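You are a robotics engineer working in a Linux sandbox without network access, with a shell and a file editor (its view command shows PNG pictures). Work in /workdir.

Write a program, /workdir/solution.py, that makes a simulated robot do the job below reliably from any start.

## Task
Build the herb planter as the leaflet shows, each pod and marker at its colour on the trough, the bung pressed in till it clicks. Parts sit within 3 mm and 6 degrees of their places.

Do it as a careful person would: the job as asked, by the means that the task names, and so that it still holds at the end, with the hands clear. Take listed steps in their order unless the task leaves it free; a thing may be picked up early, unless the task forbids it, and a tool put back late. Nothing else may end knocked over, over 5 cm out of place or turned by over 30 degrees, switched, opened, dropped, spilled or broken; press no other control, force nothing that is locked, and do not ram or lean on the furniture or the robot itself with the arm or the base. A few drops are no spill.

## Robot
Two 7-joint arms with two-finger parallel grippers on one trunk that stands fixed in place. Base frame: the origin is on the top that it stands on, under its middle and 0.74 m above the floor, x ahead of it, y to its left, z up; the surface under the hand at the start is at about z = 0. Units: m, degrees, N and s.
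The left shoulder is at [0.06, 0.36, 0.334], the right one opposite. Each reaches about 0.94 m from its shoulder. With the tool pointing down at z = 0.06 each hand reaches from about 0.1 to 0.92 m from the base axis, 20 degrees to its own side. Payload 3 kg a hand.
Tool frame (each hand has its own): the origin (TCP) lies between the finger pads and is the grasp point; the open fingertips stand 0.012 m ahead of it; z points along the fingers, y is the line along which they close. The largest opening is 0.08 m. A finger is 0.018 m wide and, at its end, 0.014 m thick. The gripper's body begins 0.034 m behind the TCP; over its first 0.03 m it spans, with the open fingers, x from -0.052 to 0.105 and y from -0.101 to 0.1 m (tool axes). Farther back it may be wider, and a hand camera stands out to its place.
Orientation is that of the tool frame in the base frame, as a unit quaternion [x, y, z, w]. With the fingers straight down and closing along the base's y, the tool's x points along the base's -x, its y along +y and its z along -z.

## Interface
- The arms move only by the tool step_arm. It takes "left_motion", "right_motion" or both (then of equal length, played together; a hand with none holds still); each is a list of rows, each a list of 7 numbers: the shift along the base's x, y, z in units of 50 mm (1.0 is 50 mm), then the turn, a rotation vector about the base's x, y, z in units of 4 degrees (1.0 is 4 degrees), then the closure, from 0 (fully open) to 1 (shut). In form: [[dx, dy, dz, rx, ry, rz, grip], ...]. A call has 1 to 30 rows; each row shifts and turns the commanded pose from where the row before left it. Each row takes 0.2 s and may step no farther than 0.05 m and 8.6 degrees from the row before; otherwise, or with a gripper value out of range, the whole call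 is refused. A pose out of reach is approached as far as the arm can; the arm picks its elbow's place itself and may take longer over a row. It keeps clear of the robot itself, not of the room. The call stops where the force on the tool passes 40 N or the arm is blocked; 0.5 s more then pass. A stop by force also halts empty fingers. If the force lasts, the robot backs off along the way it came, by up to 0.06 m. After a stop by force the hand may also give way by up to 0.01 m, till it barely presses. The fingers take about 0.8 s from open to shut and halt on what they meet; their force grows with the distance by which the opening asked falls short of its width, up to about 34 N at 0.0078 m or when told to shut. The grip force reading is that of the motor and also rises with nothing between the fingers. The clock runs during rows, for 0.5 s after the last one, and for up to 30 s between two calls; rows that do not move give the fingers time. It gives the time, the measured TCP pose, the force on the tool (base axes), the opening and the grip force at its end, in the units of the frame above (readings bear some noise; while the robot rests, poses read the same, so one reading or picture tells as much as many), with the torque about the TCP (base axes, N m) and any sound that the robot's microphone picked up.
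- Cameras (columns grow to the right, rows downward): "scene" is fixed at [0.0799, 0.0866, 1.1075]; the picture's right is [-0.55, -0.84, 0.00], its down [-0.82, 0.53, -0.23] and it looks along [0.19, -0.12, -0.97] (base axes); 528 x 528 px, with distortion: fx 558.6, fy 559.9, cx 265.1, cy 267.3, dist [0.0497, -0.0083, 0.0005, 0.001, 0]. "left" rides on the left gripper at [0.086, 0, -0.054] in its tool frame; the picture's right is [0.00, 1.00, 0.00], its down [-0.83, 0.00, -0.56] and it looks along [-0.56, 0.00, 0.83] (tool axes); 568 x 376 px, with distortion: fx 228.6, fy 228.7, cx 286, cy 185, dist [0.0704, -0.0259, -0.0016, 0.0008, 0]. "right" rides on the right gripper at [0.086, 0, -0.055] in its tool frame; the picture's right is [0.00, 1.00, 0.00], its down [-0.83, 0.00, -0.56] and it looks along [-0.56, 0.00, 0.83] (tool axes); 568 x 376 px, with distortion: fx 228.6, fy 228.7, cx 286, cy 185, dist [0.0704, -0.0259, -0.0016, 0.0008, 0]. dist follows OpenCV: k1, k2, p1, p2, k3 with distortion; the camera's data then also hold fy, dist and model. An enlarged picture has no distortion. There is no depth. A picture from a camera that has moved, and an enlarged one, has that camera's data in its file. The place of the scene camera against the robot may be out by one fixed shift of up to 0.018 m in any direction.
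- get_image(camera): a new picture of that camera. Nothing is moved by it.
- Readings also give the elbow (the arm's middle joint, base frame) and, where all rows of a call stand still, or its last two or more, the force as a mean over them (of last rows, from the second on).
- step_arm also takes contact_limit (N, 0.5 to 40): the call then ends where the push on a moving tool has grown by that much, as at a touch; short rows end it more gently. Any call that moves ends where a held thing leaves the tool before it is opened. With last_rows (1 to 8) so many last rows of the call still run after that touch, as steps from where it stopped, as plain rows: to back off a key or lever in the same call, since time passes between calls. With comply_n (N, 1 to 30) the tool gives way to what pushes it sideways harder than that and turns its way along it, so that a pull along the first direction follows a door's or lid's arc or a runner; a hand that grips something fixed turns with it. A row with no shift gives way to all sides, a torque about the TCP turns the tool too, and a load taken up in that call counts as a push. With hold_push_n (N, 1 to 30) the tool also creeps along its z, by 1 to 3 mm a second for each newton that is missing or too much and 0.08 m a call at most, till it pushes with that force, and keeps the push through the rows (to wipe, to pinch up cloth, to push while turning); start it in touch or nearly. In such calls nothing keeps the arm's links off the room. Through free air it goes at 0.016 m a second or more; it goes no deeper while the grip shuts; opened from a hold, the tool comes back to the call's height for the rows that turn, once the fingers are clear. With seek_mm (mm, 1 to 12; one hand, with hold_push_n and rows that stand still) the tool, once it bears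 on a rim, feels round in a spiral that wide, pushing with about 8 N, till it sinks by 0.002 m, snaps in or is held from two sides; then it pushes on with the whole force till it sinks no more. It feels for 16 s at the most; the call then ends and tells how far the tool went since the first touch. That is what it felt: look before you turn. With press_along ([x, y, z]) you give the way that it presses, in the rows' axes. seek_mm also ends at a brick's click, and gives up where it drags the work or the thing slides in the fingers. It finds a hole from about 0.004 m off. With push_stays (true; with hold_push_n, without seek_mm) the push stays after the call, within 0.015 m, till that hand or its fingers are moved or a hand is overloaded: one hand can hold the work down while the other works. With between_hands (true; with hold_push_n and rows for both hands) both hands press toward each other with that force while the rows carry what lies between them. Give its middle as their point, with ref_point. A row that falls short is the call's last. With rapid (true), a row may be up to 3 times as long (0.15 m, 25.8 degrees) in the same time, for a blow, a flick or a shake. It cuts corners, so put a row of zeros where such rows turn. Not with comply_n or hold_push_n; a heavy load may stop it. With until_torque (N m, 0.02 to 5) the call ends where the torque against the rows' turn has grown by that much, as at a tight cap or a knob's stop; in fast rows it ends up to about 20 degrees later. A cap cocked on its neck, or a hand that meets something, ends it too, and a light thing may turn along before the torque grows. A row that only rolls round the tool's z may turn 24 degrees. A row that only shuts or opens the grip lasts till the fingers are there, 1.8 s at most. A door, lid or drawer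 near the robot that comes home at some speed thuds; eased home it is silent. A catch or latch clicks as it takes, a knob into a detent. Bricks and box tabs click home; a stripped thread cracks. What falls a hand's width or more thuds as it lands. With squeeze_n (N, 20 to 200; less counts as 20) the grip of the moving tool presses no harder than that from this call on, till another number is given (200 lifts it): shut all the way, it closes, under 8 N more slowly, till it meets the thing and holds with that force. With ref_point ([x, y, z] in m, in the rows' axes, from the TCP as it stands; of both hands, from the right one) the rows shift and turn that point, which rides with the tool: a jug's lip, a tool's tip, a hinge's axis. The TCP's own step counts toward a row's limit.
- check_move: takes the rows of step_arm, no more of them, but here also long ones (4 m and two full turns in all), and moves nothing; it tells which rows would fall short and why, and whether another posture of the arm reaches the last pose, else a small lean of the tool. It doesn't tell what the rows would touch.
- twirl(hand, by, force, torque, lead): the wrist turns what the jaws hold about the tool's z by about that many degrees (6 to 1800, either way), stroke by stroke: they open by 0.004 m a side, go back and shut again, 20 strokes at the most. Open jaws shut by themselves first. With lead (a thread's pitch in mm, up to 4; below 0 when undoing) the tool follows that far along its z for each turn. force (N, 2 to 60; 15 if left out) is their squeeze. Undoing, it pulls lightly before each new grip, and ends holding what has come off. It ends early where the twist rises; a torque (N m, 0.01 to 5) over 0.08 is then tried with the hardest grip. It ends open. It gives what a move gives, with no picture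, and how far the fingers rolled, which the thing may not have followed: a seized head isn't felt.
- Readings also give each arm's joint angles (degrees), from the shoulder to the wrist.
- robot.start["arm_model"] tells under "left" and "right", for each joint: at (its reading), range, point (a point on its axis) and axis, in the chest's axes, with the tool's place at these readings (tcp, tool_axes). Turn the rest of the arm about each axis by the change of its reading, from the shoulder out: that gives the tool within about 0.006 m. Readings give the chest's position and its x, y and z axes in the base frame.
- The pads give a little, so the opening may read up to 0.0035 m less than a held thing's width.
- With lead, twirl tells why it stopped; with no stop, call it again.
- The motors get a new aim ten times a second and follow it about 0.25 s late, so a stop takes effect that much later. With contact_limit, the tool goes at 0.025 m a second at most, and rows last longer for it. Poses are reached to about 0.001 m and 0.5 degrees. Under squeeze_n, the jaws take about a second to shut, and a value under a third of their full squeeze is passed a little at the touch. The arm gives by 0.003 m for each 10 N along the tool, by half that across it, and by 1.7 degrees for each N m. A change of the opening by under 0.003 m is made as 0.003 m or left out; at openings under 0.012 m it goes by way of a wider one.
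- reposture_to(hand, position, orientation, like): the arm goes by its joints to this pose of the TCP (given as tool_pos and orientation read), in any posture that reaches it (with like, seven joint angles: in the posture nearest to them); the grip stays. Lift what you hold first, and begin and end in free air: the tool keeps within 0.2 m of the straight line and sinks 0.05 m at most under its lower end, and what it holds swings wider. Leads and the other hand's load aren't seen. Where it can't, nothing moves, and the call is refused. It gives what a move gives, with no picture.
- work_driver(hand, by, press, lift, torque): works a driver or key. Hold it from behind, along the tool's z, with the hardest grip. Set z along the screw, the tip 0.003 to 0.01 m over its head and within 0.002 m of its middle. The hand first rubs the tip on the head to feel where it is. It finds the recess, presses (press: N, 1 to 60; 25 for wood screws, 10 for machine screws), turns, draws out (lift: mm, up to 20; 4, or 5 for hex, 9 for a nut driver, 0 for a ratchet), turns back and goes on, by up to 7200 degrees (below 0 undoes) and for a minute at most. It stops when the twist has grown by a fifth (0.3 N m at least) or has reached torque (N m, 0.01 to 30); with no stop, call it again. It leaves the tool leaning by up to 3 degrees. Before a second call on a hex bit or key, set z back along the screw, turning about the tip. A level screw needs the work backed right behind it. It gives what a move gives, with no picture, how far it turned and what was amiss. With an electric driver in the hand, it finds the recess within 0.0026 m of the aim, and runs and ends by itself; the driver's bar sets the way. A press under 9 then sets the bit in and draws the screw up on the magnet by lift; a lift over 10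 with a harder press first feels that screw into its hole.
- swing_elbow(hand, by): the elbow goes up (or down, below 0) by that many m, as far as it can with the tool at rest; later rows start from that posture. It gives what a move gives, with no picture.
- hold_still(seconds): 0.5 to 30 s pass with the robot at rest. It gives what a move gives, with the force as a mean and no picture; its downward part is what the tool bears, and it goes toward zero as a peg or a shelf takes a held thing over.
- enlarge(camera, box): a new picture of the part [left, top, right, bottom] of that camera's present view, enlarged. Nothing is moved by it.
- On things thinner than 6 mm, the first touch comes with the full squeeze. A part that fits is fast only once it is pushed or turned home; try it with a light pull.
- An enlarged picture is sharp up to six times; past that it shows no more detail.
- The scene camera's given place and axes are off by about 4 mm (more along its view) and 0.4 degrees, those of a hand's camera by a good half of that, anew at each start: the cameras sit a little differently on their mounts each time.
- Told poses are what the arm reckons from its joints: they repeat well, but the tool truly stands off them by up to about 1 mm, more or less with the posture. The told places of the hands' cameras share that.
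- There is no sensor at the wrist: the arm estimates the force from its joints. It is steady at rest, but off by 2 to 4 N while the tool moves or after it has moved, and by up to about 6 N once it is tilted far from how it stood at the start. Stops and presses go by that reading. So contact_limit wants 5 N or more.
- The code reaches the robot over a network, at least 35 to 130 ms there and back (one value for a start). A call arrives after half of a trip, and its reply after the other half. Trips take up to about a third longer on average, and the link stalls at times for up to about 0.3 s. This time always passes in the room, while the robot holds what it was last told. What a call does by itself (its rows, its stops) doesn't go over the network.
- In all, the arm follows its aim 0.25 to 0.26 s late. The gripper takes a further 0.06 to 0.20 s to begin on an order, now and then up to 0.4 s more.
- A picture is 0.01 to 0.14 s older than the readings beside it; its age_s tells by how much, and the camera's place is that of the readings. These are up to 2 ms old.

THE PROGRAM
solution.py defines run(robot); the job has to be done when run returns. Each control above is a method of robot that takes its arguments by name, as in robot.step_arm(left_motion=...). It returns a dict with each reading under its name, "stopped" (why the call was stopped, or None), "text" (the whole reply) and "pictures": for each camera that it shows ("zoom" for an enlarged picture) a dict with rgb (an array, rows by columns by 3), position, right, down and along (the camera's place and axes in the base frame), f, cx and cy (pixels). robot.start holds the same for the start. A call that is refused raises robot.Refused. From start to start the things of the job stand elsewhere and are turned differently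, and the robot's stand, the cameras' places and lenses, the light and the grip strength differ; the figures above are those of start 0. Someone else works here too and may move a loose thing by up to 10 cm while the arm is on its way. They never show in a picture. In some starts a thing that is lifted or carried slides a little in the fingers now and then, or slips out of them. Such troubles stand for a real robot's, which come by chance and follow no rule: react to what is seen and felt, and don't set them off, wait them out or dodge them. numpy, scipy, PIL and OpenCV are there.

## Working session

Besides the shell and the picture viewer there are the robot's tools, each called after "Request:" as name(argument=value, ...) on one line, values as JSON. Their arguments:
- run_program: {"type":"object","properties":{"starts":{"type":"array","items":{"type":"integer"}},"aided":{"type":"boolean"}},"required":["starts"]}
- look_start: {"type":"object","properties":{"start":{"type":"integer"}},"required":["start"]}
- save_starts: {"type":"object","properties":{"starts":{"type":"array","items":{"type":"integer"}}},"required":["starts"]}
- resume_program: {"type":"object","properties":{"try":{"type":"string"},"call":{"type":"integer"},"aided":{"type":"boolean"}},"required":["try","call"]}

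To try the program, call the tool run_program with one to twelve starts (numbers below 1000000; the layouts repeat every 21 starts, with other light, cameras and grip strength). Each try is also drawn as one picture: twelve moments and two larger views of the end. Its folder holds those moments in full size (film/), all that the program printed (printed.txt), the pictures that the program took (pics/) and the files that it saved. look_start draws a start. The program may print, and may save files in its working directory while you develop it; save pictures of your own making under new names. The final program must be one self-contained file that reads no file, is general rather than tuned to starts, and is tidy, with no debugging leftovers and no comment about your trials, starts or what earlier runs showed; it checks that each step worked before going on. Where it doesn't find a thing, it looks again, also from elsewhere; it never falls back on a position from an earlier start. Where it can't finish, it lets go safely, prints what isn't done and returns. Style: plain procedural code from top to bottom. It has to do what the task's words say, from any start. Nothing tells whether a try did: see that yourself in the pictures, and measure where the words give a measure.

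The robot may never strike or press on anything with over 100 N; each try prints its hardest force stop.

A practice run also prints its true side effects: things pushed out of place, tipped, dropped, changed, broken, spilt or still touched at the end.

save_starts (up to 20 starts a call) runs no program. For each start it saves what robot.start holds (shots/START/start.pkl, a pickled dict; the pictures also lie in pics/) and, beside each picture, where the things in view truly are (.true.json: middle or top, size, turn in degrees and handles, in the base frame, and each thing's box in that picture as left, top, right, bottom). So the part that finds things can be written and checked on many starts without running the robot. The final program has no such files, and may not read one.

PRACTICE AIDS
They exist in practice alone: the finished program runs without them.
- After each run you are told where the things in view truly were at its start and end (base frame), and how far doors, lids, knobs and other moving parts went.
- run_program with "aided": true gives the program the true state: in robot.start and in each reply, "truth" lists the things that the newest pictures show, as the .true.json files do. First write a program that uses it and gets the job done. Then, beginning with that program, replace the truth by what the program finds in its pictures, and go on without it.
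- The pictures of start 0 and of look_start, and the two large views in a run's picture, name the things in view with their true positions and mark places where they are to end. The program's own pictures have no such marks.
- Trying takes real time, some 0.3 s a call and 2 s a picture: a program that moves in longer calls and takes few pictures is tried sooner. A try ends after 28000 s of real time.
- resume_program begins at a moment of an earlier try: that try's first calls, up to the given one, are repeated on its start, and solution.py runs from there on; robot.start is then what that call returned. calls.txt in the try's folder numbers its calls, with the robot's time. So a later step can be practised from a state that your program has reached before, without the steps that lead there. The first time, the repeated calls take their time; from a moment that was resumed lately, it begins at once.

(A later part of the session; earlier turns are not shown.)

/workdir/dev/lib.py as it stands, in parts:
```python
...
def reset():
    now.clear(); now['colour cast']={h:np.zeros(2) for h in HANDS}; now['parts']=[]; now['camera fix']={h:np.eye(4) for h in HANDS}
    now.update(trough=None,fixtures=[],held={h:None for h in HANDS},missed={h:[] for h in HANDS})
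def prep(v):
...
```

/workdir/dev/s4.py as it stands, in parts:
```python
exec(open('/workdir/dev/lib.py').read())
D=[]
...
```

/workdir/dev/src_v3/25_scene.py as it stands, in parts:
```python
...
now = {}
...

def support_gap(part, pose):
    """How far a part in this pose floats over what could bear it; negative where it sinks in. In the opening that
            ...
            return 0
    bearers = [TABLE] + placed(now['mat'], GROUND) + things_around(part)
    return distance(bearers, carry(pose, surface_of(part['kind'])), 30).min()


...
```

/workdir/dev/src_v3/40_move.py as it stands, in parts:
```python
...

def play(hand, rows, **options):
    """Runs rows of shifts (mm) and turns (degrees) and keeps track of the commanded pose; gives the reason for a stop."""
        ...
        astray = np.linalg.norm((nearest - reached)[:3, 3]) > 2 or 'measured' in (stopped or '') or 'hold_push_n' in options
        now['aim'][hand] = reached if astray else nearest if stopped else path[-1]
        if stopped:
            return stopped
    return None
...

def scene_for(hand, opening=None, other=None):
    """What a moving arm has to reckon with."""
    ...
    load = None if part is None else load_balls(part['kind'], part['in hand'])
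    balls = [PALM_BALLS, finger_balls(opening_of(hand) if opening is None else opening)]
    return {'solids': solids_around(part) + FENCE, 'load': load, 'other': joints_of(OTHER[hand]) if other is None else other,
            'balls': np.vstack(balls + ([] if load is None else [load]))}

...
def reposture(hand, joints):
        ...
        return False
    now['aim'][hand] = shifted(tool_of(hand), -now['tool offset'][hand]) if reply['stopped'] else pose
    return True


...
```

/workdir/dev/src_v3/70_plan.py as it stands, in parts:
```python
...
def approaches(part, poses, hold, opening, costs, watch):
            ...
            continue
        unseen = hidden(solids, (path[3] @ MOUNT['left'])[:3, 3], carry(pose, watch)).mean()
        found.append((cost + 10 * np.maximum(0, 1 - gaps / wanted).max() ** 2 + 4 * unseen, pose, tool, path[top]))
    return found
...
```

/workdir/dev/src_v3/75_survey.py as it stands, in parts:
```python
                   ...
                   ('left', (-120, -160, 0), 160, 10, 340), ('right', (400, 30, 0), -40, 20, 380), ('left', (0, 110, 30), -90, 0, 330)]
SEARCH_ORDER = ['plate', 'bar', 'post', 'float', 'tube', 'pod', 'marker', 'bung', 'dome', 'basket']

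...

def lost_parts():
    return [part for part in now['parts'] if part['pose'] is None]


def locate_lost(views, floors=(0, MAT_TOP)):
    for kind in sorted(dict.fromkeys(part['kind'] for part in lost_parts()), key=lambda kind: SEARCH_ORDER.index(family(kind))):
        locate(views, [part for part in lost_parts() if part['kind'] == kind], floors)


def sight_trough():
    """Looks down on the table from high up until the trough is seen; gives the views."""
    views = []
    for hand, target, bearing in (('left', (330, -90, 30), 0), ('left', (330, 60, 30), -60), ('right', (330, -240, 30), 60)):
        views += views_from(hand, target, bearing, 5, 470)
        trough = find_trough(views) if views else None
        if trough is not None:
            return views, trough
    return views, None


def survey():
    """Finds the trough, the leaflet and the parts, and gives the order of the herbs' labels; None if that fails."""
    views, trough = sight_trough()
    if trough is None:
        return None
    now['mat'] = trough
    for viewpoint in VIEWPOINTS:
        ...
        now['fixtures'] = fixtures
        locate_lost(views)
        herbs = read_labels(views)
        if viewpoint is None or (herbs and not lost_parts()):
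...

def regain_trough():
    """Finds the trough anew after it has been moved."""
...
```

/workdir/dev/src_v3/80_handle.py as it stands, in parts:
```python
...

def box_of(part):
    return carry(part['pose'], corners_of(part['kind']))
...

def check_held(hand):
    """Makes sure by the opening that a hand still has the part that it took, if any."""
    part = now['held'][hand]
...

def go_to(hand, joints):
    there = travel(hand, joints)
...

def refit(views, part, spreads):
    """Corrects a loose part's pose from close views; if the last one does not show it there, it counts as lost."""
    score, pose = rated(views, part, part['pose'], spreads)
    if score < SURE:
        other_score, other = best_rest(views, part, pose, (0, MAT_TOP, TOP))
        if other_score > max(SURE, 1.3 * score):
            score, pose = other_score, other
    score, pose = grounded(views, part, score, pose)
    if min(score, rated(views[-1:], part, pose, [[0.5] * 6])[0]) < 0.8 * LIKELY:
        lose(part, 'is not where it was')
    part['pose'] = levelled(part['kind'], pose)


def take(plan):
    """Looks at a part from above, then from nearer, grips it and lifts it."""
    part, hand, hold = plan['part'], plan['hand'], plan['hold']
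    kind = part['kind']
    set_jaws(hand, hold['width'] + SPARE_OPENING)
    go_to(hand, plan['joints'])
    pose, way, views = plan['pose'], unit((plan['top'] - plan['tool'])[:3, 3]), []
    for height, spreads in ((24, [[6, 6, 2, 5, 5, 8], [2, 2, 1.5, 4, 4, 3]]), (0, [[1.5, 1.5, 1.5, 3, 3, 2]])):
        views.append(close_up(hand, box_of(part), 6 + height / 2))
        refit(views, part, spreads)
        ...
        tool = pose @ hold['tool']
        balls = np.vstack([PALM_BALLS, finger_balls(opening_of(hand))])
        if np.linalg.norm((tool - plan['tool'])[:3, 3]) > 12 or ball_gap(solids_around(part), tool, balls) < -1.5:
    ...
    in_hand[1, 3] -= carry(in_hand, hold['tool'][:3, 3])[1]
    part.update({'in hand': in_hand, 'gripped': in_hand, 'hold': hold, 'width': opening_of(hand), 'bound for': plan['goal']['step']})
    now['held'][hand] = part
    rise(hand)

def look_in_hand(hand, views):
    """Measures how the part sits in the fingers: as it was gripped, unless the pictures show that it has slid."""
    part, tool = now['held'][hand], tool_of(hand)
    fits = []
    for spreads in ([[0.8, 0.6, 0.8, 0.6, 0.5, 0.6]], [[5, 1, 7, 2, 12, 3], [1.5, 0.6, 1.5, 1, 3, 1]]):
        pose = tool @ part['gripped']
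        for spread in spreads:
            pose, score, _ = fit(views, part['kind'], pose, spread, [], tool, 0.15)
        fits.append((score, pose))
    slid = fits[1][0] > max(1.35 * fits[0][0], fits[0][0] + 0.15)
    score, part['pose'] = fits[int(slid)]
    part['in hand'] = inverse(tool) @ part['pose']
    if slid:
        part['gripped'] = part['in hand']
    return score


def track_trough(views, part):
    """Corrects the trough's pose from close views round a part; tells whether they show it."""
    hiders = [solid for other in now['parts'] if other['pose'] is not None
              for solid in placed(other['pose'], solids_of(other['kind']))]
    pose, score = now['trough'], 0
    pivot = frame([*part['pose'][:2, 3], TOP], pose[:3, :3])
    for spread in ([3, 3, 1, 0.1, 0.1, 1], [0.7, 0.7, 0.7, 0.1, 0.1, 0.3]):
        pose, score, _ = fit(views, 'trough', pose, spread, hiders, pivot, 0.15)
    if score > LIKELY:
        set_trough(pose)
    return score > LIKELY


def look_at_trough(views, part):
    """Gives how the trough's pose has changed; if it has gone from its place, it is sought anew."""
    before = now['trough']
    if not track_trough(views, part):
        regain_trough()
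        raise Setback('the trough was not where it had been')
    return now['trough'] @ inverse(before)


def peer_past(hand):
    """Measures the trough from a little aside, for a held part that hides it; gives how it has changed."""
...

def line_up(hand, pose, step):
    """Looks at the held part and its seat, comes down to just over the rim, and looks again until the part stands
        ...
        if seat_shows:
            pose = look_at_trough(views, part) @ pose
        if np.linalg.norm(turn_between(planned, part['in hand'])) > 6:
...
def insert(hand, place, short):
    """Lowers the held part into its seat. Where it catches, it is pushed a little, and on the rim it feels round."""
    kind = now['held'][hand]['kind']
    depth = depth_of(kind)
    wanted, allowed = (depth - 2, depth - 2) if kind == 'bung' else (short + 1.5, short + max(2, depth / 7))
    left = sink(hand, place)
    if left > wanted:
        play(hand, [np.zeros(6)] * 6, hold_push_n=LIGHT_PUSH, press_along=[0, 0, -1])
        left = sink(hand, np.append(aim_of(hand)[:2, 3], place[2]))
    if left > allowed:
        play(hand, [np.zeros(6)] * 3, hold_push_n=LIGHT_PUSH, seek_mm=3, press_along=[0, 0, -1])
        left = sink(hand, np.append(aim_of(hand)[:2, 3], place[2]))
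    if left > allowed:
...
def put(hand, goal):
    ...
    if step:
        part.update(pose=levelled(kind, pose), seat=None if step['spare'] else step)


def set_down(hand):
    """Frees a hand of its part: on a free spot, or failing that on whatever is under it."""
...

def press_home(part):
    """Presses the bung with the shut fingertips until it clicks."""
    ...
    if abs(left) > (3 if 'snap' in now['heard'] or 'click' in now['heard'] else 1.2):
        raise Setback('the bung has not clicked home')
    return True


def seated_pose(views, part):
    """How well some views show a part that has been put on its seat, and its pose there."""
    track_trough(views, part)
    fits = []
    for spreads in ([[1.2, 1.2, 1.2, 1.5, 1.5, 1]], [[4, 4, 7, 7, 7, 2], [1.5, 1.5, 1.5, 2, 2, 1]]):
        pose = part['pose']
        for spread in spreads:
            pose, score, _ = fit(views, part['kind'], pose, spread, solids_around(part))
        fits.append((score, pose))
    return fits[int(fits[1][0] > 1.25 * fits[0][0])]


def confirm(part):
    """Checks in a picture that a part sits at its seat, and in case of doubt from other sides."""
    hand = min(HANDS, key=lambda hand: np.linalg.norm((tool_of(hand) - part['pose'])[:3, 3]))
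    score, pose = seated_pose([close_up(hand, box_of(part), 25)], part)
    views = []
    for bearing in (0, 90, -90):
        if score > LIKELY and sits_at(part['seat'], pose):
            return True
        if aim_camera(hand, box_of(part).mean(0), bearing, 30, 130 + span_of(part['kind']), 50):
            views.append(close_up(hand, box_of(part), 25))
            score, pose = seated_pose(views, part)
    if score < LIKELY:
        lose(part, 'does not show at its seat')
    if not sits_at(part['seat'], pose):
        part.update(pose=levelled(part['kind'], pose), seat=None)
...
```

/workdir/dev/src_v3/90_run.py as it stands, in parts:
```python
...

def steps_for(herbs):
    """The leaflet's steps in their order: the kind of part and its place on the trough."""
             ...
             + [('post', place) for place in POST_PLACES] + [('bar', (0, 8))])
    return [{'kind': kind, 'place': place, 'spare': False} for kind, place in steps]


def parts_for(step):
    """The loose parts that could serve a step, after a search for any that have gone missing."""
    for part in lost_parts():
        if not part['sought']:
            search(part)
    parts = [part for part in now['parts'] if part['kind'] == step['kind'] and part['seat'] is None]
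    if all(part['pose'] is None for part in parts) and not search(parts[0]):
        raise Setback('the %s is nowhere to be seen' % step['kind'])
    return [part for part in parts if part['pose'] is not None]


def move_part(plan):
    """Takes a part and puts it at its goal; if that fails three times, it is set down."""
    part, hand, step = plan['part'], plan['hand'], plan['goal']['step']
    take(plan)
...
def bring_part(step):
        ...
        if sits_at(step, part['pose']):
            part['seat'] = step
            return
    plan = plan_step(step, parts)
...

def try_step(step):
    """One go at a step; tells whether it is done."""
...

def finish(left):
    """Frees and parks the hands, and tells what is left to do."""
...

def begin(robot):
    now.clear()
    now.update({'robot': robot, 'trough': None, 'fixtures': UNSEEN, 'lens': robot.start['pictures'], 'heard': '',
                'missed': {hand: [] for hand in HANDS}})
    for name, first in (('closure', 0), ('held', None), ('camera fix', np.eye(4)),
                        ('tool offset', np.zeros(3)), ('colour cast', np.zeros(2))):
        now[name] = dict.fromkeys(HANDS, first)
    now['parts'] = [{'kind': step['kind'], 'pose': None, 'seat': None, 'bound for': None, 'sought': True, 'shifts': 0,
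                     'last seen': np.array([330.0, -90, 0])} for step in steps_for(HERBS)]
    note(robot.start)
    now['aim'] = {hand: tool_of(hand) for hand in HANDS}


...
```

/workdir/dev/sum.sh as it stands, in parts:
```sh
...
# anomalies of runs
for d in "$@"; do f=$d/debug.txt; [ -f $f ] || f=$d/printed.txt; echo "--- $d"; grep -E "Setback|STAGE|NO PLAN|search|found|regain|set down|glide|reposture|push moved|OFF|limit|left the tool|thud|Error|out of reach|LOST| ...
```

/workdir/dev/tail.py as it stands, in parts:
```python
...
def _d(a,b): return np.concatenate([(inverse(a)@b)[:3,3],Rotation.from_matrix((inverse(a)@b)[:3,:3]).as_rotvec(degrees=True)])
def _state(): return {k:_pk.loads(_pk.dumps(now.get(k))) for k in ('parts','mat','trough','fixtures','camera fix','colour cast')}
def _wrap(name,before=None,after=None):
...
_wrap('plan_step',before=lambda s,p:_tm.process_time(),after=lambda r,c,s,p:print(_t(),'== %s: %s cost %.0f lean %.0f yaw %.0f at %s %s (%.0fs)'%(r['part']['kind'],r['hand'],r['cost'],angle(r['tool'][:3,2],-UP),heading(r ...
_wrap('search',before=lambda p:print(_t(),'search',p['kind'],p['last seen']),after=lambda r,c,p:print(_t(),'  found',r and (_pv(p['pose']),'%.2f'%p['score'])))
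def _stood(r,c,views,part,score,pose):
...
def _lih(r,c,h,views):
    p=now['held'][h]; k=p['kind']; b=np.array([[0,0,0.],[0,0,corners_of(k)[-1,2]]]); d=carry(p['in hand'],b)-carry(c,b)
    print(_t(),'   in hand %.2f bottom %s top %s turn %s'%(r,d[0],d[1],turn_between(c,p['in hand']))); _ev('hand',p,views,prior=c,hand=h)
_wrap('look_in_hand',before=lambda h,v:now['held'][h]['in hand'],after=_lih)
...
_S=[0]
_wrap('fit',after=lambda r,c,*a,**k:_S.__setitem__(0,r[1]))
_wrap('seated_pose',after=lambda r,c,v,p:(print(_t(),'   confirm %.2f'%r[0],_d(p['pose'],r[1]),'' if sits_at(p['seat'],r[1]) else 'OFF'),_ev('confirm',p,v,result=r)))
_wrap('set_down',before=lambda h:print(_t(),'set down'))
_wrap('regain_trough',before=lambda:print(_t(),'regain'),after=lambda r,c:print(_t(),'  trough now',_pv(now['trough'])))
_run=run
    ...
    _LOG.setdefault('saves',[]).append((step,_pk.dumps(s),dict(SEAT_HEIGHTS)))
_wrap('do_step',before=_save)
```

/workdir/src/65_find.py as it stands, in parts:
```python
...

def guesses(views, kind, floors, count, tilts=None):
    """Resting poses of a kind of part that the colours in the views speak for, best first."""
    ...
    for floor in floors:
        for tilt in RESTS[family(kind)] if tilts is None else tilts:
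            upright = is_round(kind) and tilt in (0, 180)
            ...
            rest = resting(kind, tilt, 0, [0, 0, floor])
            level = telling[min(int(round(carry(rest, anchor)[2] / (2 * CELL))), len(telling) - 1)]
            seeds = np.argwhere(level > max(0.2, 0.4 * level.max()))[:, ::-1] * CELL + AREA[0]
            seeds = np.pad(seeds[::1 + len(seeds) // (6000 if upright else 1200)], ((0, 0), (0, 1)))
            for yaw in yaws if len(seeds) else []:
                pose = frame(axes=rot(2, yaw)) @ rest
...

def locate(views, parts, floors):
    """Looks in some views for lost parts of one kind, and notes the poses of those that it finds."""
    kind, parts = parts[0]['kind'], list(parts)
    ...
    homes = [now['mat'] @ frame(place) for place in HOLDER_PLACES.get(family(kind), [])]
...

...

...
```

View /workdir/dev/v.png

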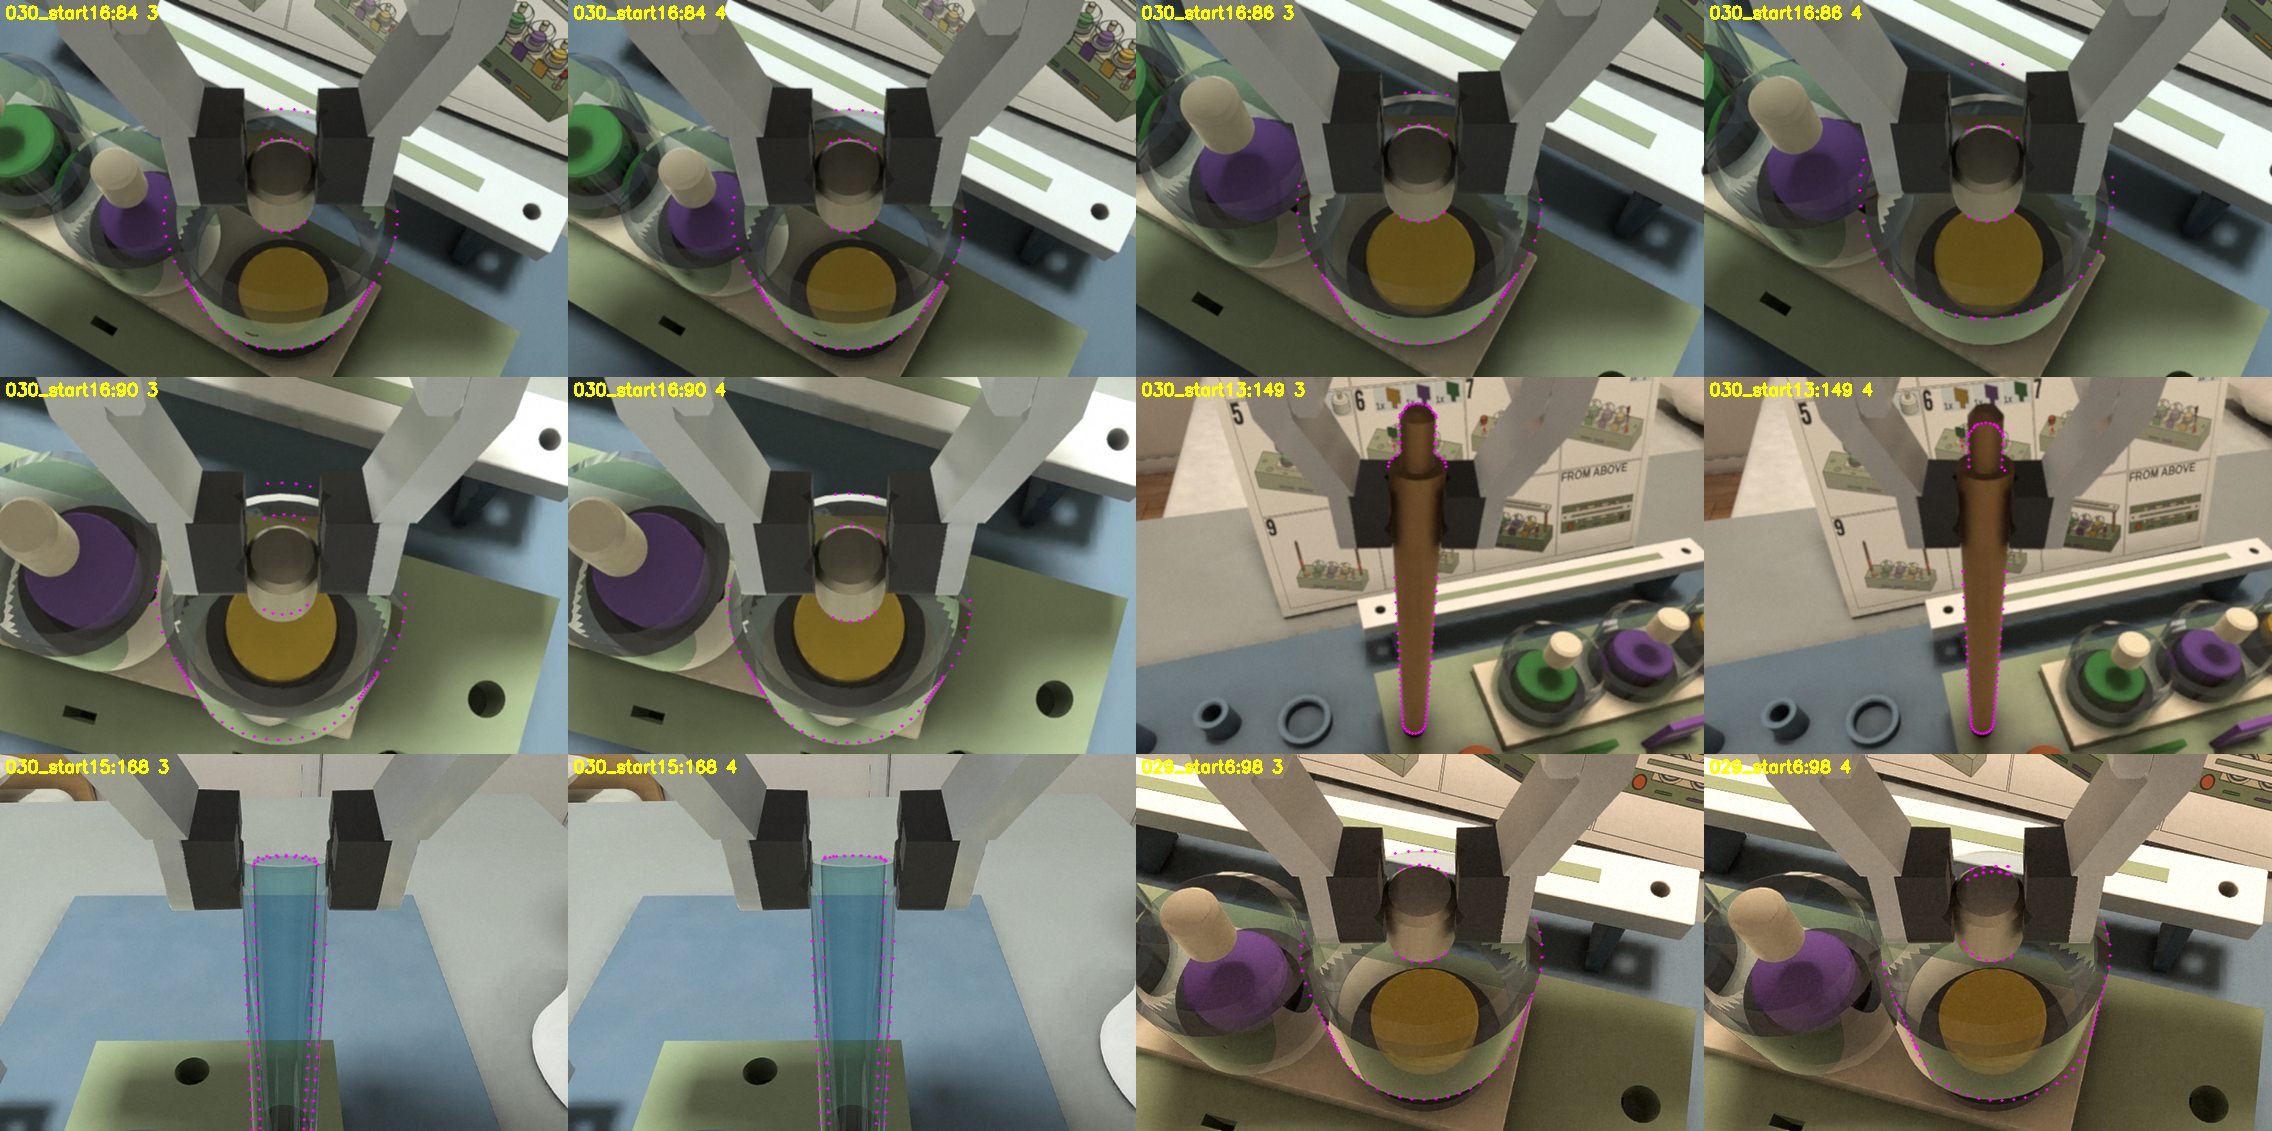

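```bash
cd /workdir && export OMP_NUM_THREADS=1 OPENBLAS_NUM_THREADS=1 && cat > dev/e1.py <<'E'
exec(open('dev/ed.py').read())
# ---- scene
sub('src/25_scene.py','''    bearers = [TABLE] + placed(now['mat'], GROUND) + things_around(part)
    return distance(bearers, carry(pose, surface_of(part['kind'])), 30).min()
''','''    bearers = [TABLE] + BODY + placed(now['mat'], GROUND) + things_around(part)
    cores = [at[:3, 3] for _, at, _ in solids_of(part['kind'])]
    return distance(bearers, carry(pose, np.vstack([surface_of(part['kind']), cores])), 30).min()
''')
sub('src/25_scene.py','''def support_gap(''','''def lost_parts():
    return [part for part in now['parts'] if part['pose'] is None]


def haunts():
    """The columns of space in which the lost parts were last seen."""
    clouds = [carry(part['last pose'], corners_of(part['kind'])) for part in lost_parts() if part['last pose'] is not None]
    return [box([*(cloud.min(0)[:2] - 5), 0], np.minimum(cloud.max(0) + 5, [1e4, 1e4, 190])) for cloud in clouds]


def box_of(part):
    return carry(part['pose'], corners_of(part['kind']))


def lose(part, why):
    part.update({'last pose': part['pose'], 'pose': None, 'seat': None, 'searches': 0})
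    raise Setback('the %s %s' % (part['kind'], why))


def support_gap(''')
cut('src/80_handle.py','def box_of(part)','def go_to(','')
sub('src/75_survey.py','''def lost_parts():
    return [part for part in now['parts'] if part['pose'] is None]


''','')
# ---- moving
sub('src/40_move.py','''def play(hand, rows''','''def check_held(hand, stopped):
    """Makes sure by the opening that a hand still has its part, if any. What has fallen near the trough may have
    knocked the parts that stand out of it, so these have to be checked again."""
    part = now['held'][hand]
    if part is None:
        return
    if 'left the tool' in (stopped or ''):
        note(now['robot'].hold_still(seconds=1.5))
    part['pose'] = tool_of(hand) @ part['in hand']
    if opening_of(hand) < part['width'] - (2 if part['width'] < 16 else part['width'] / 2):
        now['held'][hand] = None
        if distance(placed(now['trough'], TROUGH_WALLS), box_of(part) * [1, 1, 0]).min() < 40:
            for other in now['parts']:
                other['checked'] &= family(other['kind']) not in ('dome', 'marker', 'float', 'post')
        lose(part, 'has slipped out of the fingers')


def play(hand, rows''')
sub('src/40_move.py','''else path[-1]
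        if stopped:''','''else path[-1]
        check_held(hand, stopped)
        if stopped:''')
sub('src/40_move.py','''if reply['stopped'] else pose
''','''if reply['stopped'] else pose
    check_held(hand, reply['stopped'])
''')
sub('src/40_move.py',"""    return {'solids': solids_around(part) + FENCE, 'load': load, 'other': joints_of(OTHER[hand]) if other is None else other,
            'balls': np.vstack(balls + ([] if load is None else [load]))}""","""    return {'solids': solids_around(part) + FENCE + haunts(), 'other': joints_of(OTHER[hand]) if other is None else other,
            'load': load, 'balls': np.vstack(balls + ([] if load is None else [load]))}""")
sub('src/40_move.py','def scene_for(hand, opening=None, other=None)','def scene_for(hand, other=None)')
sub('src/40_move.py','finger_balls(opening_of(hand) if opening is None else opening)','finger_balls(opening_of(hand))')
s=open('src/80_handle.py').read(); s=s.replace('    check_held(hand)\n',''); open('src/80_handle.py','w').write(s)
# ---- cameras
open('src/50_cam.py','a').write('''

def views_round(part, hands):
    """Close pictures of a part, each from another side; first from where least of it is hidden."""
    middle, reach, solids = box_of(part).mean(0), 130 + span_of(part['kind']), solids_around(part)
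    points = carry(part['pose'], surface_of(part['kind'])[::11])
    sights = [(hidden(solids, middle + reach * rot(2, bearing) @ rot(1, -slant) @ UP, points).mean() + abs(bearing) / 900
               + abs(slant - 32) / 200, bearing, slant) for bearing in range(-135, 181, 45) for slant in (12, 32)]
    taken = []
    for _, bearing, slant in sorted(sights):
        if all(abs(wrapped(bearing - other)) > 60 for other in taken):
            hand = next((hand for hand in hands if aim_camera(hand, middle, bearing, slant, reach)), None)
            if hand:
                taken.append(bearing)
                yield close_up(hand, box_of(part), 25)
''')
# ---- finding
sub('src/65_find.py','''def guesses(views, kind, floors, count, tilts=None):''','''def guesses(views, kind, floors, count):''')
sub('src/65_find.py','for tilt in RESTS[family(kind)] if tilts is None else tilts:','for tilt in RESTS[family(kind)]:')
sub('src/65_find.py','''            level = telling[min(int(round(carry(rest, anchor)[2] / (2 * CELL))), len(telling) - 1)]
            seeds = np.argwhere(level > max(0.2, 0.4 * level.max()))[:, ::-1] * CELL + AREA[0]
            seeds = np.pad(seeds[::1 + len(seeds) // (6000 if upright else 1200)], ((0, 0), (0, 1)))
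''','''            seeds = seeds_in(telling, carry(rest, anchor)[2])
            seeds = seeds[::1 + len(seeds) // (6000 if upright else 1200)]
''')
sub('src/65_find.py','''def guesses(''','''def seeds_in(volume, height):
    """Places on the table over which a volume is strongest at a height, where no known thing accounts for that."""
    level = volume[min(int(round(height / (2 * CELL))), len(volume) - 1)]
    cells = np.argwhere(level > 0.2)
    if not len(cells):
        return np.zeros((0, 3))
    seeds = np.pad(cells[:, ::-1] * CELL + AREA[0], ((0, 0), (0, 1)))
    shares = level[tuple(cells.T)] * (distance(BODY + things_around(), seeds + height * UP, 5) > 0)
    return seeds[shares > max(0.2, 0.4 * shares.max())]


def guesses(''')
sub('src/65_find.py','''def locate(views''','''def ruled_out(kind, pose):
    return any(kind == other and np.linalg.norm(carry(pose, middle_of(kind)) - middle) < 15 for other, middle in now['ruled out'])


def locate(views''')
sub('src/65_find.py','''guesses(views, kind, floors, 2 + 4 * len(parts))]''','''guesses(views, kind, floors, 2 + 4 * len(parts) + len(now['ruled out']))]''')
sub('src/65_find.py','''    for _ in range(len(parts) + 2):
        if not tried''','''    tried = [(score, pose) for score, pose in tried if not ruled_out(kind, pose)]
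    for _ in range(len(parts) + 2):
        if not tried''')
sub('src/65_find.py','''        if score > LIKELY:
            parts.pop(0)''','''        if score > LIKELY and colour_share(views, parts[0], pose) > 0.4 and not ruled_out(kind, pose):
            parts.pop(0)''')
sub('src/65_find.py','''            for spread in ([14, 9, 1, 0.2, 0.2, 3], [4, 4, 1, 0.2, 0.2, 1]):
                pose, score, _ = fit(views, 'trough', pose, spread, [], slack=1.5)
            best = best_of([best, (score, pose)])
''','''            riders = [solid for part in now['parts'] if part['seat']
                      for solid in placed(pose @ inverse(now['trough']) @ part['pose'], solids_of(part['kind']))]
            best = best_of([best, fit(views, 'trough', pose, [[14, 9, 1, 0.2, 0.2, 3], [4, 4, 1, 0.2, 0.2, 1]], riders, slack=1.5)])
''')
# ---- plan
sub('src/70_plan.py','''        unseen = hidden(solids, (path[3] @ MOUNT['left'])[:3, 3], carry(pose, watch)).mean()
''','''        unseen = np.mean([hidden(solids, eye, carry(pose, watch)) for eye in (path[[3, top]] @ MOUNT['left'])[:, :3, 3]])
''')
sub('src/70_plan.py','+ 4 * unseen, pose','+ 16 * unseen ** 2, pose')
# ---- survey
cut('src/75_survey.py','def sight_trough','def survey','''def sight_trough(hands):
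    """Looks down on the table from high up, with one hand after the other, until the trough is seen; gives the views."""
    views = []
    for hand, (target, bearing) in zip(hands, (((330, -90, 30), 0), ((330, 60, 30), -60), ((330, -240, 30), 60))):
        views += views_from(hand, target, bearing, 5, 470)
        trough = find_trough(views) if views else None
        if trough is not None:
            return views, trough
    return views, None


''')
sub('src/75_survey.py','''    views, trough = sight_trough()
    if trough is None:
        return None
''','''    now.update({'trough': None, 'fixtures': UNSEEN, 'ruled out': [], 'camera fix': dict.fromkeys(HANDS, np.eye(4)),
                'colour cast': dict.fromkeys(HANDS, np.zeros(2))})
    for part in now['parts']:
        part['pose'] = None
    views, trough = sight_trough(('left', 'left', 'right'))
    if trough is None:
        return None
''')
cut('src/75_survey.py','def regain_trough',None,'''def regain_trough(hand):
    """Finds the trough anew after it has been moved."""
    _, trough = sight_trough([hand] * 3)
    if trough is None:
        raise Setback('the trough is nowhere to be seen')
    set_trough(trough @ frame(axes=rot(2, 180 * (trough[:3, 0] @ now['trough'][:3, 0] < 0))))


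def hands_for(spot):
    """The hands, the one on the side of a spot first."""
    return HANDS if spot[1] > now['mat'][1, 3] else HANDS[::-1]


def examine(part):
    """Looks closely at a part that has been seen from afar; if it is not there after all, that place is ruled out."""
    middle = box_of(part).mean(0)
    views = list(islice(views_round(part, hands_for(middle)), 2))
    if not views:
        return True
    score, pose = grounded(views, part, *best_rest(views, part, part['pose'], (0, MAT_TOP) + LEDGES))
    if score > LIKELY and colour_share(views, part, pose) > 0.4:
        part.update(pose=levelled(part['kind'], pose), score=score)
        return True
    now['ruled out'].append((part['kind'], middle))
    part['pose'] = None
    return False


def find_lost(views, floors):
    """Looks in some views for the lost parts and examines what it finds, a few times over if that proves wrong."""
    for _ in range(3):
        lost = lost_parts()
        locate_lost(views, floors)
        if all([examine(part) for part in lost if part['pose'] is not None]):
            return


def search(part):
    """Looks for a lost part: round the place where it was last seen, then everywhere."""
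    spot = carry(now['mat'], [0, 0, 0]) if part['last pose'] is None else carry(part['last pose'], middle_of(part['kind']))
    spot[2] = 30
    near, far = hands_for(spot)
    inward = -90 if near == 'left' else 90
    sights = [(near, spot, inward, 5, 340), (near, spot, 0, 25, 340), (near, spot, 180, 15, 340), (far, spot, -inward, 15, 380)]
    sights += [(hand, carry(now['mat'], target), *sight) for hand, target, *sight in VIEWPOINTS + MORE_VIEWPOINTS]
    views, now['ruled out'] = [], []
    part['searches'] += 1
    for count, sight in enumerate(sights, 1):
        views += views_from(*sight)
        for floors in ((0, MAT_TOP), LEDGES) if count in (2, 4, 8, 11, len(sights)) and views else ():
            find_lost(views, floors)
            if part['pose'] is not None:
                return True
    return False
''')
sub('src/75_survey.py','''def locate_lost(views, floors=(0, MAT_TOP)):''','''def locate_lost(views, floors):''')
sub('src/75_survey.py','''        locate_lost(views)
        herbs''','''        locate_lost(views, (0, MAT_TOP))
        herbs''')
sub('src/75_survey.py','''SEARCH_ORDER =''','''LEDGES = (SEAT_HEIGHTS['post'][0], TOP, SEAT_HEIGHTS['dome'][0])
SEARCH_ORDER =''')
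# ---- handling
cut('src/80_handle.py','def refit(','def take(','''def refit(views, part, spreads):
    """Corrects a loose part's pose from close views. One that stood square is taken to stand so still, unless they
    speak against it. If the last view should show the part and does not, it counts as lost."""
    kind, hiders = part['kind'], solids_around(part)
    if fit(views[-1:], kind, part['pose'], [[0.1] * 6], hiders)[2] < 20:
        return
    score, pose = rated(views, part, part['pose'], spreads)
    if score < SURE:
        other_score, other = best_rest(views, part, pose, (0, MAT_TOP, TOP))
        if other_score > max(SURE, 1.3 * score):
            score, pose = other_score, other
    score, pose = grounded(views, part, score, pose)
    if tilt_of(part['pose']) < 1 < tilt_of(pose):
        square = rated(views, part, part['pose'], [[*spread[:2], 1, 0.2, 0.2, spread[5]] for spread in spreads])
        if square[0] > LIKELY and not outdoes(views, kind, pose, square[1], hiders):
            score, pose = square
    if min(score, fit(views[-1:], kind, pose, [[0.5] * 6], hiders, slack=0.5)[0]) < 0.8 * LIKELY:
        lose(part, 'is not where it was')
    part['pose'] = levelled(kind, pose)


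''')
sub('src/80_handle.py',"""    part.update({'in hand': in_hand, 'gripped': in_hand, 'hold': hold, 'width': opening_of(hand), 'bound for': plan['goal']['step']})""",
"""    part.update({'in hand': in_hand, 'gripped': in_hand, 'hold': hold, 'width': opening_of(hand),
                 'bound for': plan['goal']['step'], 'has stuck': False})""")
cut('src/80_handle.py','def look_in_hand(','def line_up(','''def look_in_hand(hand, views):
    """Measures how the part sits in the fingers: as it was gripped, unless the pictures show that it has slid."""
    part, tool = now['held'][hand], tool_of(hand)
    kind, hiders, gripped = part['kind'], things_around(part), tool @ part['gripped']
    _, pose, _ = fit(views, kind, gripped, [[0.8, 0.6, 0.8, 0.6, 0.5, 0.6]], hiders, tool, 0.15)
    spreads = [[4, 1, 5, 2, 10, 3], [1.5, 0.6, 1.5, 1, 3, 1]]
    _, slid, _ = best_of([fit(views, kind, shifted(gripped, -drop * UP), spreads, hiders, tool, 0.15) for drop in (0, 6, 12)])
    if outdoes(views, kind, slid, pose, hiders):
        pose, part['gripped'] = slid, inverse(tool) @ slid
    part.update({'pose': pose, 'in hand': inverse(tool) @ pose})


def track_trough(views, part):
    """Corrects the trough's pose from close views round a part; tells whether they show it."""
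    hiders = [solid for other in now['parts'] if other['pose'] is not None
              for solid in placed(other['pose'], solids_of(other['kind']))]
    pivot = frame([*part['pose'][:2, 3], TOP], now['trough'][:3, :3])
    spreads = [[3, 3, 1, 0.1, 0.1, 1], [0.7, 0.7, 0.7, 0.1, 0.1, 0.3]]
    score, pose, seen = fit(views, 'trough', now['trough'], spreads, hiders, pivot, 0.15)
    if score > LIKELY and seen > 12:
        set_trough(pose)
        return True
    return False


def look_at_trough(hand, views):
    """Gives how the trough's pose has changed, by some views or else by a wider one. If it has gone from its place,
    it is sought anew."""
    before, part = now['trough'], now['held'][hand]
    if not (track_trough(views, part) or track_trough([close_up(hand, carry(before, corners_of('trough')))], part)):
        regain_trough(hand)
        raise Setback('the trough was not where it had been')
    return now['trough'] @ inverse(before)


def peer_past(hand):
    """Measures the trough from a little aside, for a held part that hides it; gives how it has changed."""
    aside = np.append(-55 * now['trough'][:3, 1], np.zeros(3))
    play(hand, [aside / 4] * 4 + [np.zeros(6)] * 2)
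    change = look_at_trough(hand, [])
    play(hand, [-aside / 4] * 4 + [np.zeros(6)] * 2)
    return change


''')
sub('src/80_handle.py','look_at_trough(views, part) @ pose','look_at_trough(hand, views) @ pose')
sub('src/80_handle.py','''on the rim it feels round."""
    kind = now['held'][hand]['kind']
    depth = depth_of(kind)
    wanted, allowed = (depth - 2, depth - 2) if kind == 'bung' else (short + 1.5, short + max(2, depth / 7))
''','''on the rim it feels round.
    One that stops well inside for a second time may have slid in the fingers, and is left for a look to judge."""
    part = now['held'][hand]
    kind, depth = part['kind'], depth_of(part['kind'])
    wanted, allowed = (depth - 2, depth - 2) if kind == 'bung' else (short + 1.5, short + max(2, depth / 7))
    if part['has stuck']:
        allowed = max(allowed, 0.4 * depth)
''')
sub('src/80_handle.py','''    if left > allowed:
        raise Setback''','''    if left > allowed:
        part['has stuck'] = True
        raise Setback''')
sub('src/80_handle.py',"seat=None if step['spare'] else step)","seat=None if step['spare'] else step, checked=False)")
cut('src/80_handle.py','def set_down(','def press_home(','''def carry_to_spot(hand):
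    """Takes the held part over a free spot, turning it only about the vertical."""
    part = now['held'][hand]
    middle = box_of(part).mean(0)
    tools = [frame([*spot[:2], middle[2]], rot(2, yaw)) @ shifted(tool_of(hand), -middle)
             for spot in free_spots(part, 5) for yaw in range(0, 360, 30)]
    joints = best_posture(hand, tools) if tools else None
    if joints is not None:
        go_to(hand, joints)


def set_down(hand):
    """Frees a hand of its part on a free spot: in one of the ways that it can rest, or failing that as it is held."""
    part = now['held'][hand]
    for tilt in sorted(RESTS[family(part['kind'])], key=lambda rest: abs(rest - tilt_of(part['pose']))):
        for goal in resting_goals(part, tilt) if now['held'][hand] else []:
            if now['held'][hand]:
                attempt(put, hand, goal)
    if now['held'][hand]:
        attempt(carry_to_spot, hand)
    if now['held'][hand]:
        part['bound for'] = None
        sink(hand, tool_of(hand)[:3, 3] - UP * (box_of(part)[:, 2].min() + 5))
        let_go(hand)
        lose(part, 'has been left to fall as it will')


def attempt(action, *arguments):
    """Gives an action's result, or None after a setback, from which the hands back off."""
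    try:
        return action(*arguments)
    except Setback as setback:
        print('Setback: %s.' % setback)
    for hand in HANDS:
        attempt(rise, hand)
    return None


''')
cut('src/80_handle.py','def seated_pose(',None,'''def seated_pose(views, part):
    """How well some views show a part that has been put on its seat, and its pose there."""
    track_trough(views, part)
    kind, hiders = part['kind'], solids_around(part)
    seated = fit(views, kind, part['pose'], [[1.2, 1.2, 1.2, 1.5, 1.5, 1]], hiders)
    spreads = [[4, 4, 5, 7, 7, 2], [1.5, 1.5, 1.5, 2, 2, 1]]
    loose = best_of([fit(views, kind, shifted(part['pose'], height * UP), spreads, hiders) for height in (0, 7, 14)])
    score, pose, seen = loose if outdoes(views, kind, loose[1], seated[1], hiders) else seated
    return score * min(1, seen / 20), pose


def confirm(part):
    """Checks in a picture that a part sits at its seat, and in case of doubt from other sides."""
    hands = sorted(HANDS, key=lambda hand: np.linalg.norm((tool_of(hand) - part['pose'])[:3, 3]))
    score, pose = seated_pose([close_up(hands[0], box_of(part), 25)], part)
    views, more = [], islice(views_round(part, hands), 3)
    while not (score > LIKELY and sits_at(part['seat'], pose)):
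        views.append(next(more, None))
        if views[-1] is not None:
            score, pose = seated_pose(views, part)
        elif score < LIKELY:
            lose(part, 'does not show at its seat')
        else:
            part.update(pose=levelled(part['kind'], pose), seat=None)
            raise Setback('the %s does not sit right' % part['kind'])
''')
sub('src/80_handle.py','''        raise Setback('the bung has not clicked home')
    return True''','''        raise Setback('the bung has not clicked home')
    return True''')
# ---- run
cut('src/90_run.py','def parts_for','def move_part','''def parts_for(step):
    """The loose parts that could serve a step, after a search for any that have gone missing."""
    for part in lost_parts():
        if part['pose'] is None and not part['searches']:
            search(part)
    parts = [part for part in now['parts'] if part['kind'] == step['kind'] and part['seat'] is None]
    if all(part['pose'] is None for part in parts) and parts[0]['searches'] < 3:
        search(parts[0])
    if all(part['pose'] is None for part in parts):
        raise Setback('the %s is nowhere to be seen' % step['kind'])
    return [part for part in parts if part['pose'] is not None]


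''')
sub('src/90_run.py',"""            part['seat'] = step
""","""            part.update(seat=step, checked=False)
""")
cut('src/90_run.py','def try_step','def finish','''def parts_at(step):
    return [part for part in now['parts'] if part['seat'] is step]


def try_step(step):
    """One go at a step: brings a part if its seat is empty, and checks the one that is there."""
    if not parts_at(step):
        bring_part(step)
    for part in parts_at(step):
        if part['kind'] != 'bung':
            confirm(part)
        elif not any(attempt(press_home, part) for _ in range(3)):
            lose(part, 'does not go home')
        part['checked'] = True


def build(steps):
    """Works on the first step that is not done, until none is left or one has had too many goes; gives those left."""
    while True:
        left = [step for step in steps if not any(part['checked'] for part in parts_at(step))]
        if not left or left[0]['goes'] == MOST_GOES:
            return left
        left[0]['goes'] += 1
        attempt(try_step, left[0])


''')
sub('src/90_run.py',"'spare': False} for kind","'spare': False, 'goes': 0} for kind")
sub('src/90_run.py','def steps_for','MOST_GOES = 16\n\n\ndef steps_for')
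cut('src/90_run.py','def begin','def run','''def begin(robot):
    now.clear()
    now.update({'robot': robot, 'trough': None, 'fixtures': UNSEEN, 'lens': robot.start['pictures'], 'heard': '',
                'missed': {hand: [] for hand in HANDS}, 'closure': dict.fromkeys(HANDS, 0), 'held': dict.fromkeys(HANDS),
                'tool offset': dict.fromkeys(HANDS, np.zeros(3))})
    now['parts'] = [{'kind': step['kind'], 'pose': None, 'last pose': None, 'seat': None, 'checked': False,
                     'bound for': None, 'searches': 1, 'shifts': 0} for step in steps_for(HERBS)]
    note(robot.start)
    now['aim'] = {hand: tool_of(hand) for hand in HANDS}


''')
# ---- dev
sub('dev/tail.py',"p['last seen'])","p['last pose'] is not None and p['last pose'][:3,3])")
sub('dev/tail.py',"""    print(_t(),'   in hand %.2f bottom %s top %s turn %s'%(r,d[0],d[1],turn_between(c,p['in hand'])))""","""    print(_t(),'   in hand %.2f bottom %s top %s turn %s'%(_F[-4],d[0],d[1],turn_between(c,p['in hand'])),'SLID' if _O[0] else '')""")
sub('dev/tail.py',"""_wrap('fit',after=lambda r,c,*a,**k:_S.__setitem__(0,r[1]))""","""_F=[]; _O=[0]
_wrap('fit',after=lambda r,c,*a,**k:(_S.__setitem__(0,r[0]),_F.append(r[0])))
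_wrap('outdoes',after=lambda r,c,*a:_O.__setitem__(0,r))
_wrap('examine',before=lambda p:(_pv(p['pose']),p['score']),after=lambda r,c,p:print(_t(),'  examine',p['kind'],c[0].round(),'%.2f'%c[1],'->',r and (_pv(p['pose']).round(),'%.2f'%p['score'])))""")
sub('dev/tail.py',"before=lambda:print(_t(),'regain'),after=lambda r,c:","before=lambda h:print(_t(),'regain'),after=lambda r,c,h:")
sub('dev/tail.py',"_wrap('do_step',before=_save)","_wrap('try_step',before=_save)")
sub('dev/tail.py',"""'camera fix','colour cast')}""","""'camera fix','colour cast','ruled out')}""")
sub('dev/lib.py',"now.update(trough=None,","now['ruled out']=[]; now.update(trough=None,")
sub('dev/sum.sh','Setback|','Setback|SLID|examine|')
E
python3 dev/e1.py && dev/build.sh dev/tail.py && python3 -m pyflakes solution.py 2>/dev/null | head; grep -n "last seen\|sought\|check_held" src/*.py; ls dev/*.py | tr '\n' ' '
```

```text
2305 lines
src/25_scene.py:40:    """The columns of space in which the lost parts were last seen."""
src/40_move.py:36:def check_held(hand, stopped):
src/40_move.py:67:        check_held(hand, stopped)
src/40_move.py:108:    check_held(hand, reply['stopped'])
src/75_survey.py:100:    """Looks for a lost part: round the place where it was last seen, then everywhere."""
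src/80_handle.py:119:    it is sought anew."""
dev/c1.py dev/c2.py dev/c3.py dev/d2.py dev/dims.py dev/e1.py dev/e2.py dev/e3.py dev/e4.py dev/e5.py dev/e6.py dev/e7.py dev/e8.py dev/ed.py dev/f1.py dev/f2.py dev/f3.py dev/f4.py dev/f5.py dev/f6.py dev/f7.py dev/g1.py dev/g2.py dev/g3.py dev/g4.py dev/g5.py dev/g6.py dev/g7.py dev/g8.py dev/h1.py dev/h2.py dev/kind.py dev/lib.py dev/m1.py dev/m10.py dev/m2.py dev/m3.py dev/m4.py dev/m5.py dev/m6.py dev/m7.py dev/m8.py dev/m9.py dev/meas.py dev/mont.py dev/ov.py dev/ov2.py dev/p1.py dev/p10.py dev/p11.py dev/p2.py dev/p3.py dev/p4.py dev/p5.py dev/p6.py dev/p7.py dev/p8.py dev/p9.py dev/q1.py dev/q2.py dev/q3.py dev/r.py dev/resume.py dev/s1.py dev/s2.py dev/s3.py dev/s4.py dev/show.py dev/sol_027.py dev/sv.py dev/t1.py dev/t2.py dev/tail.py dev/x1.py dev/x2.py dev/x3.py dev/xlib.py 
```

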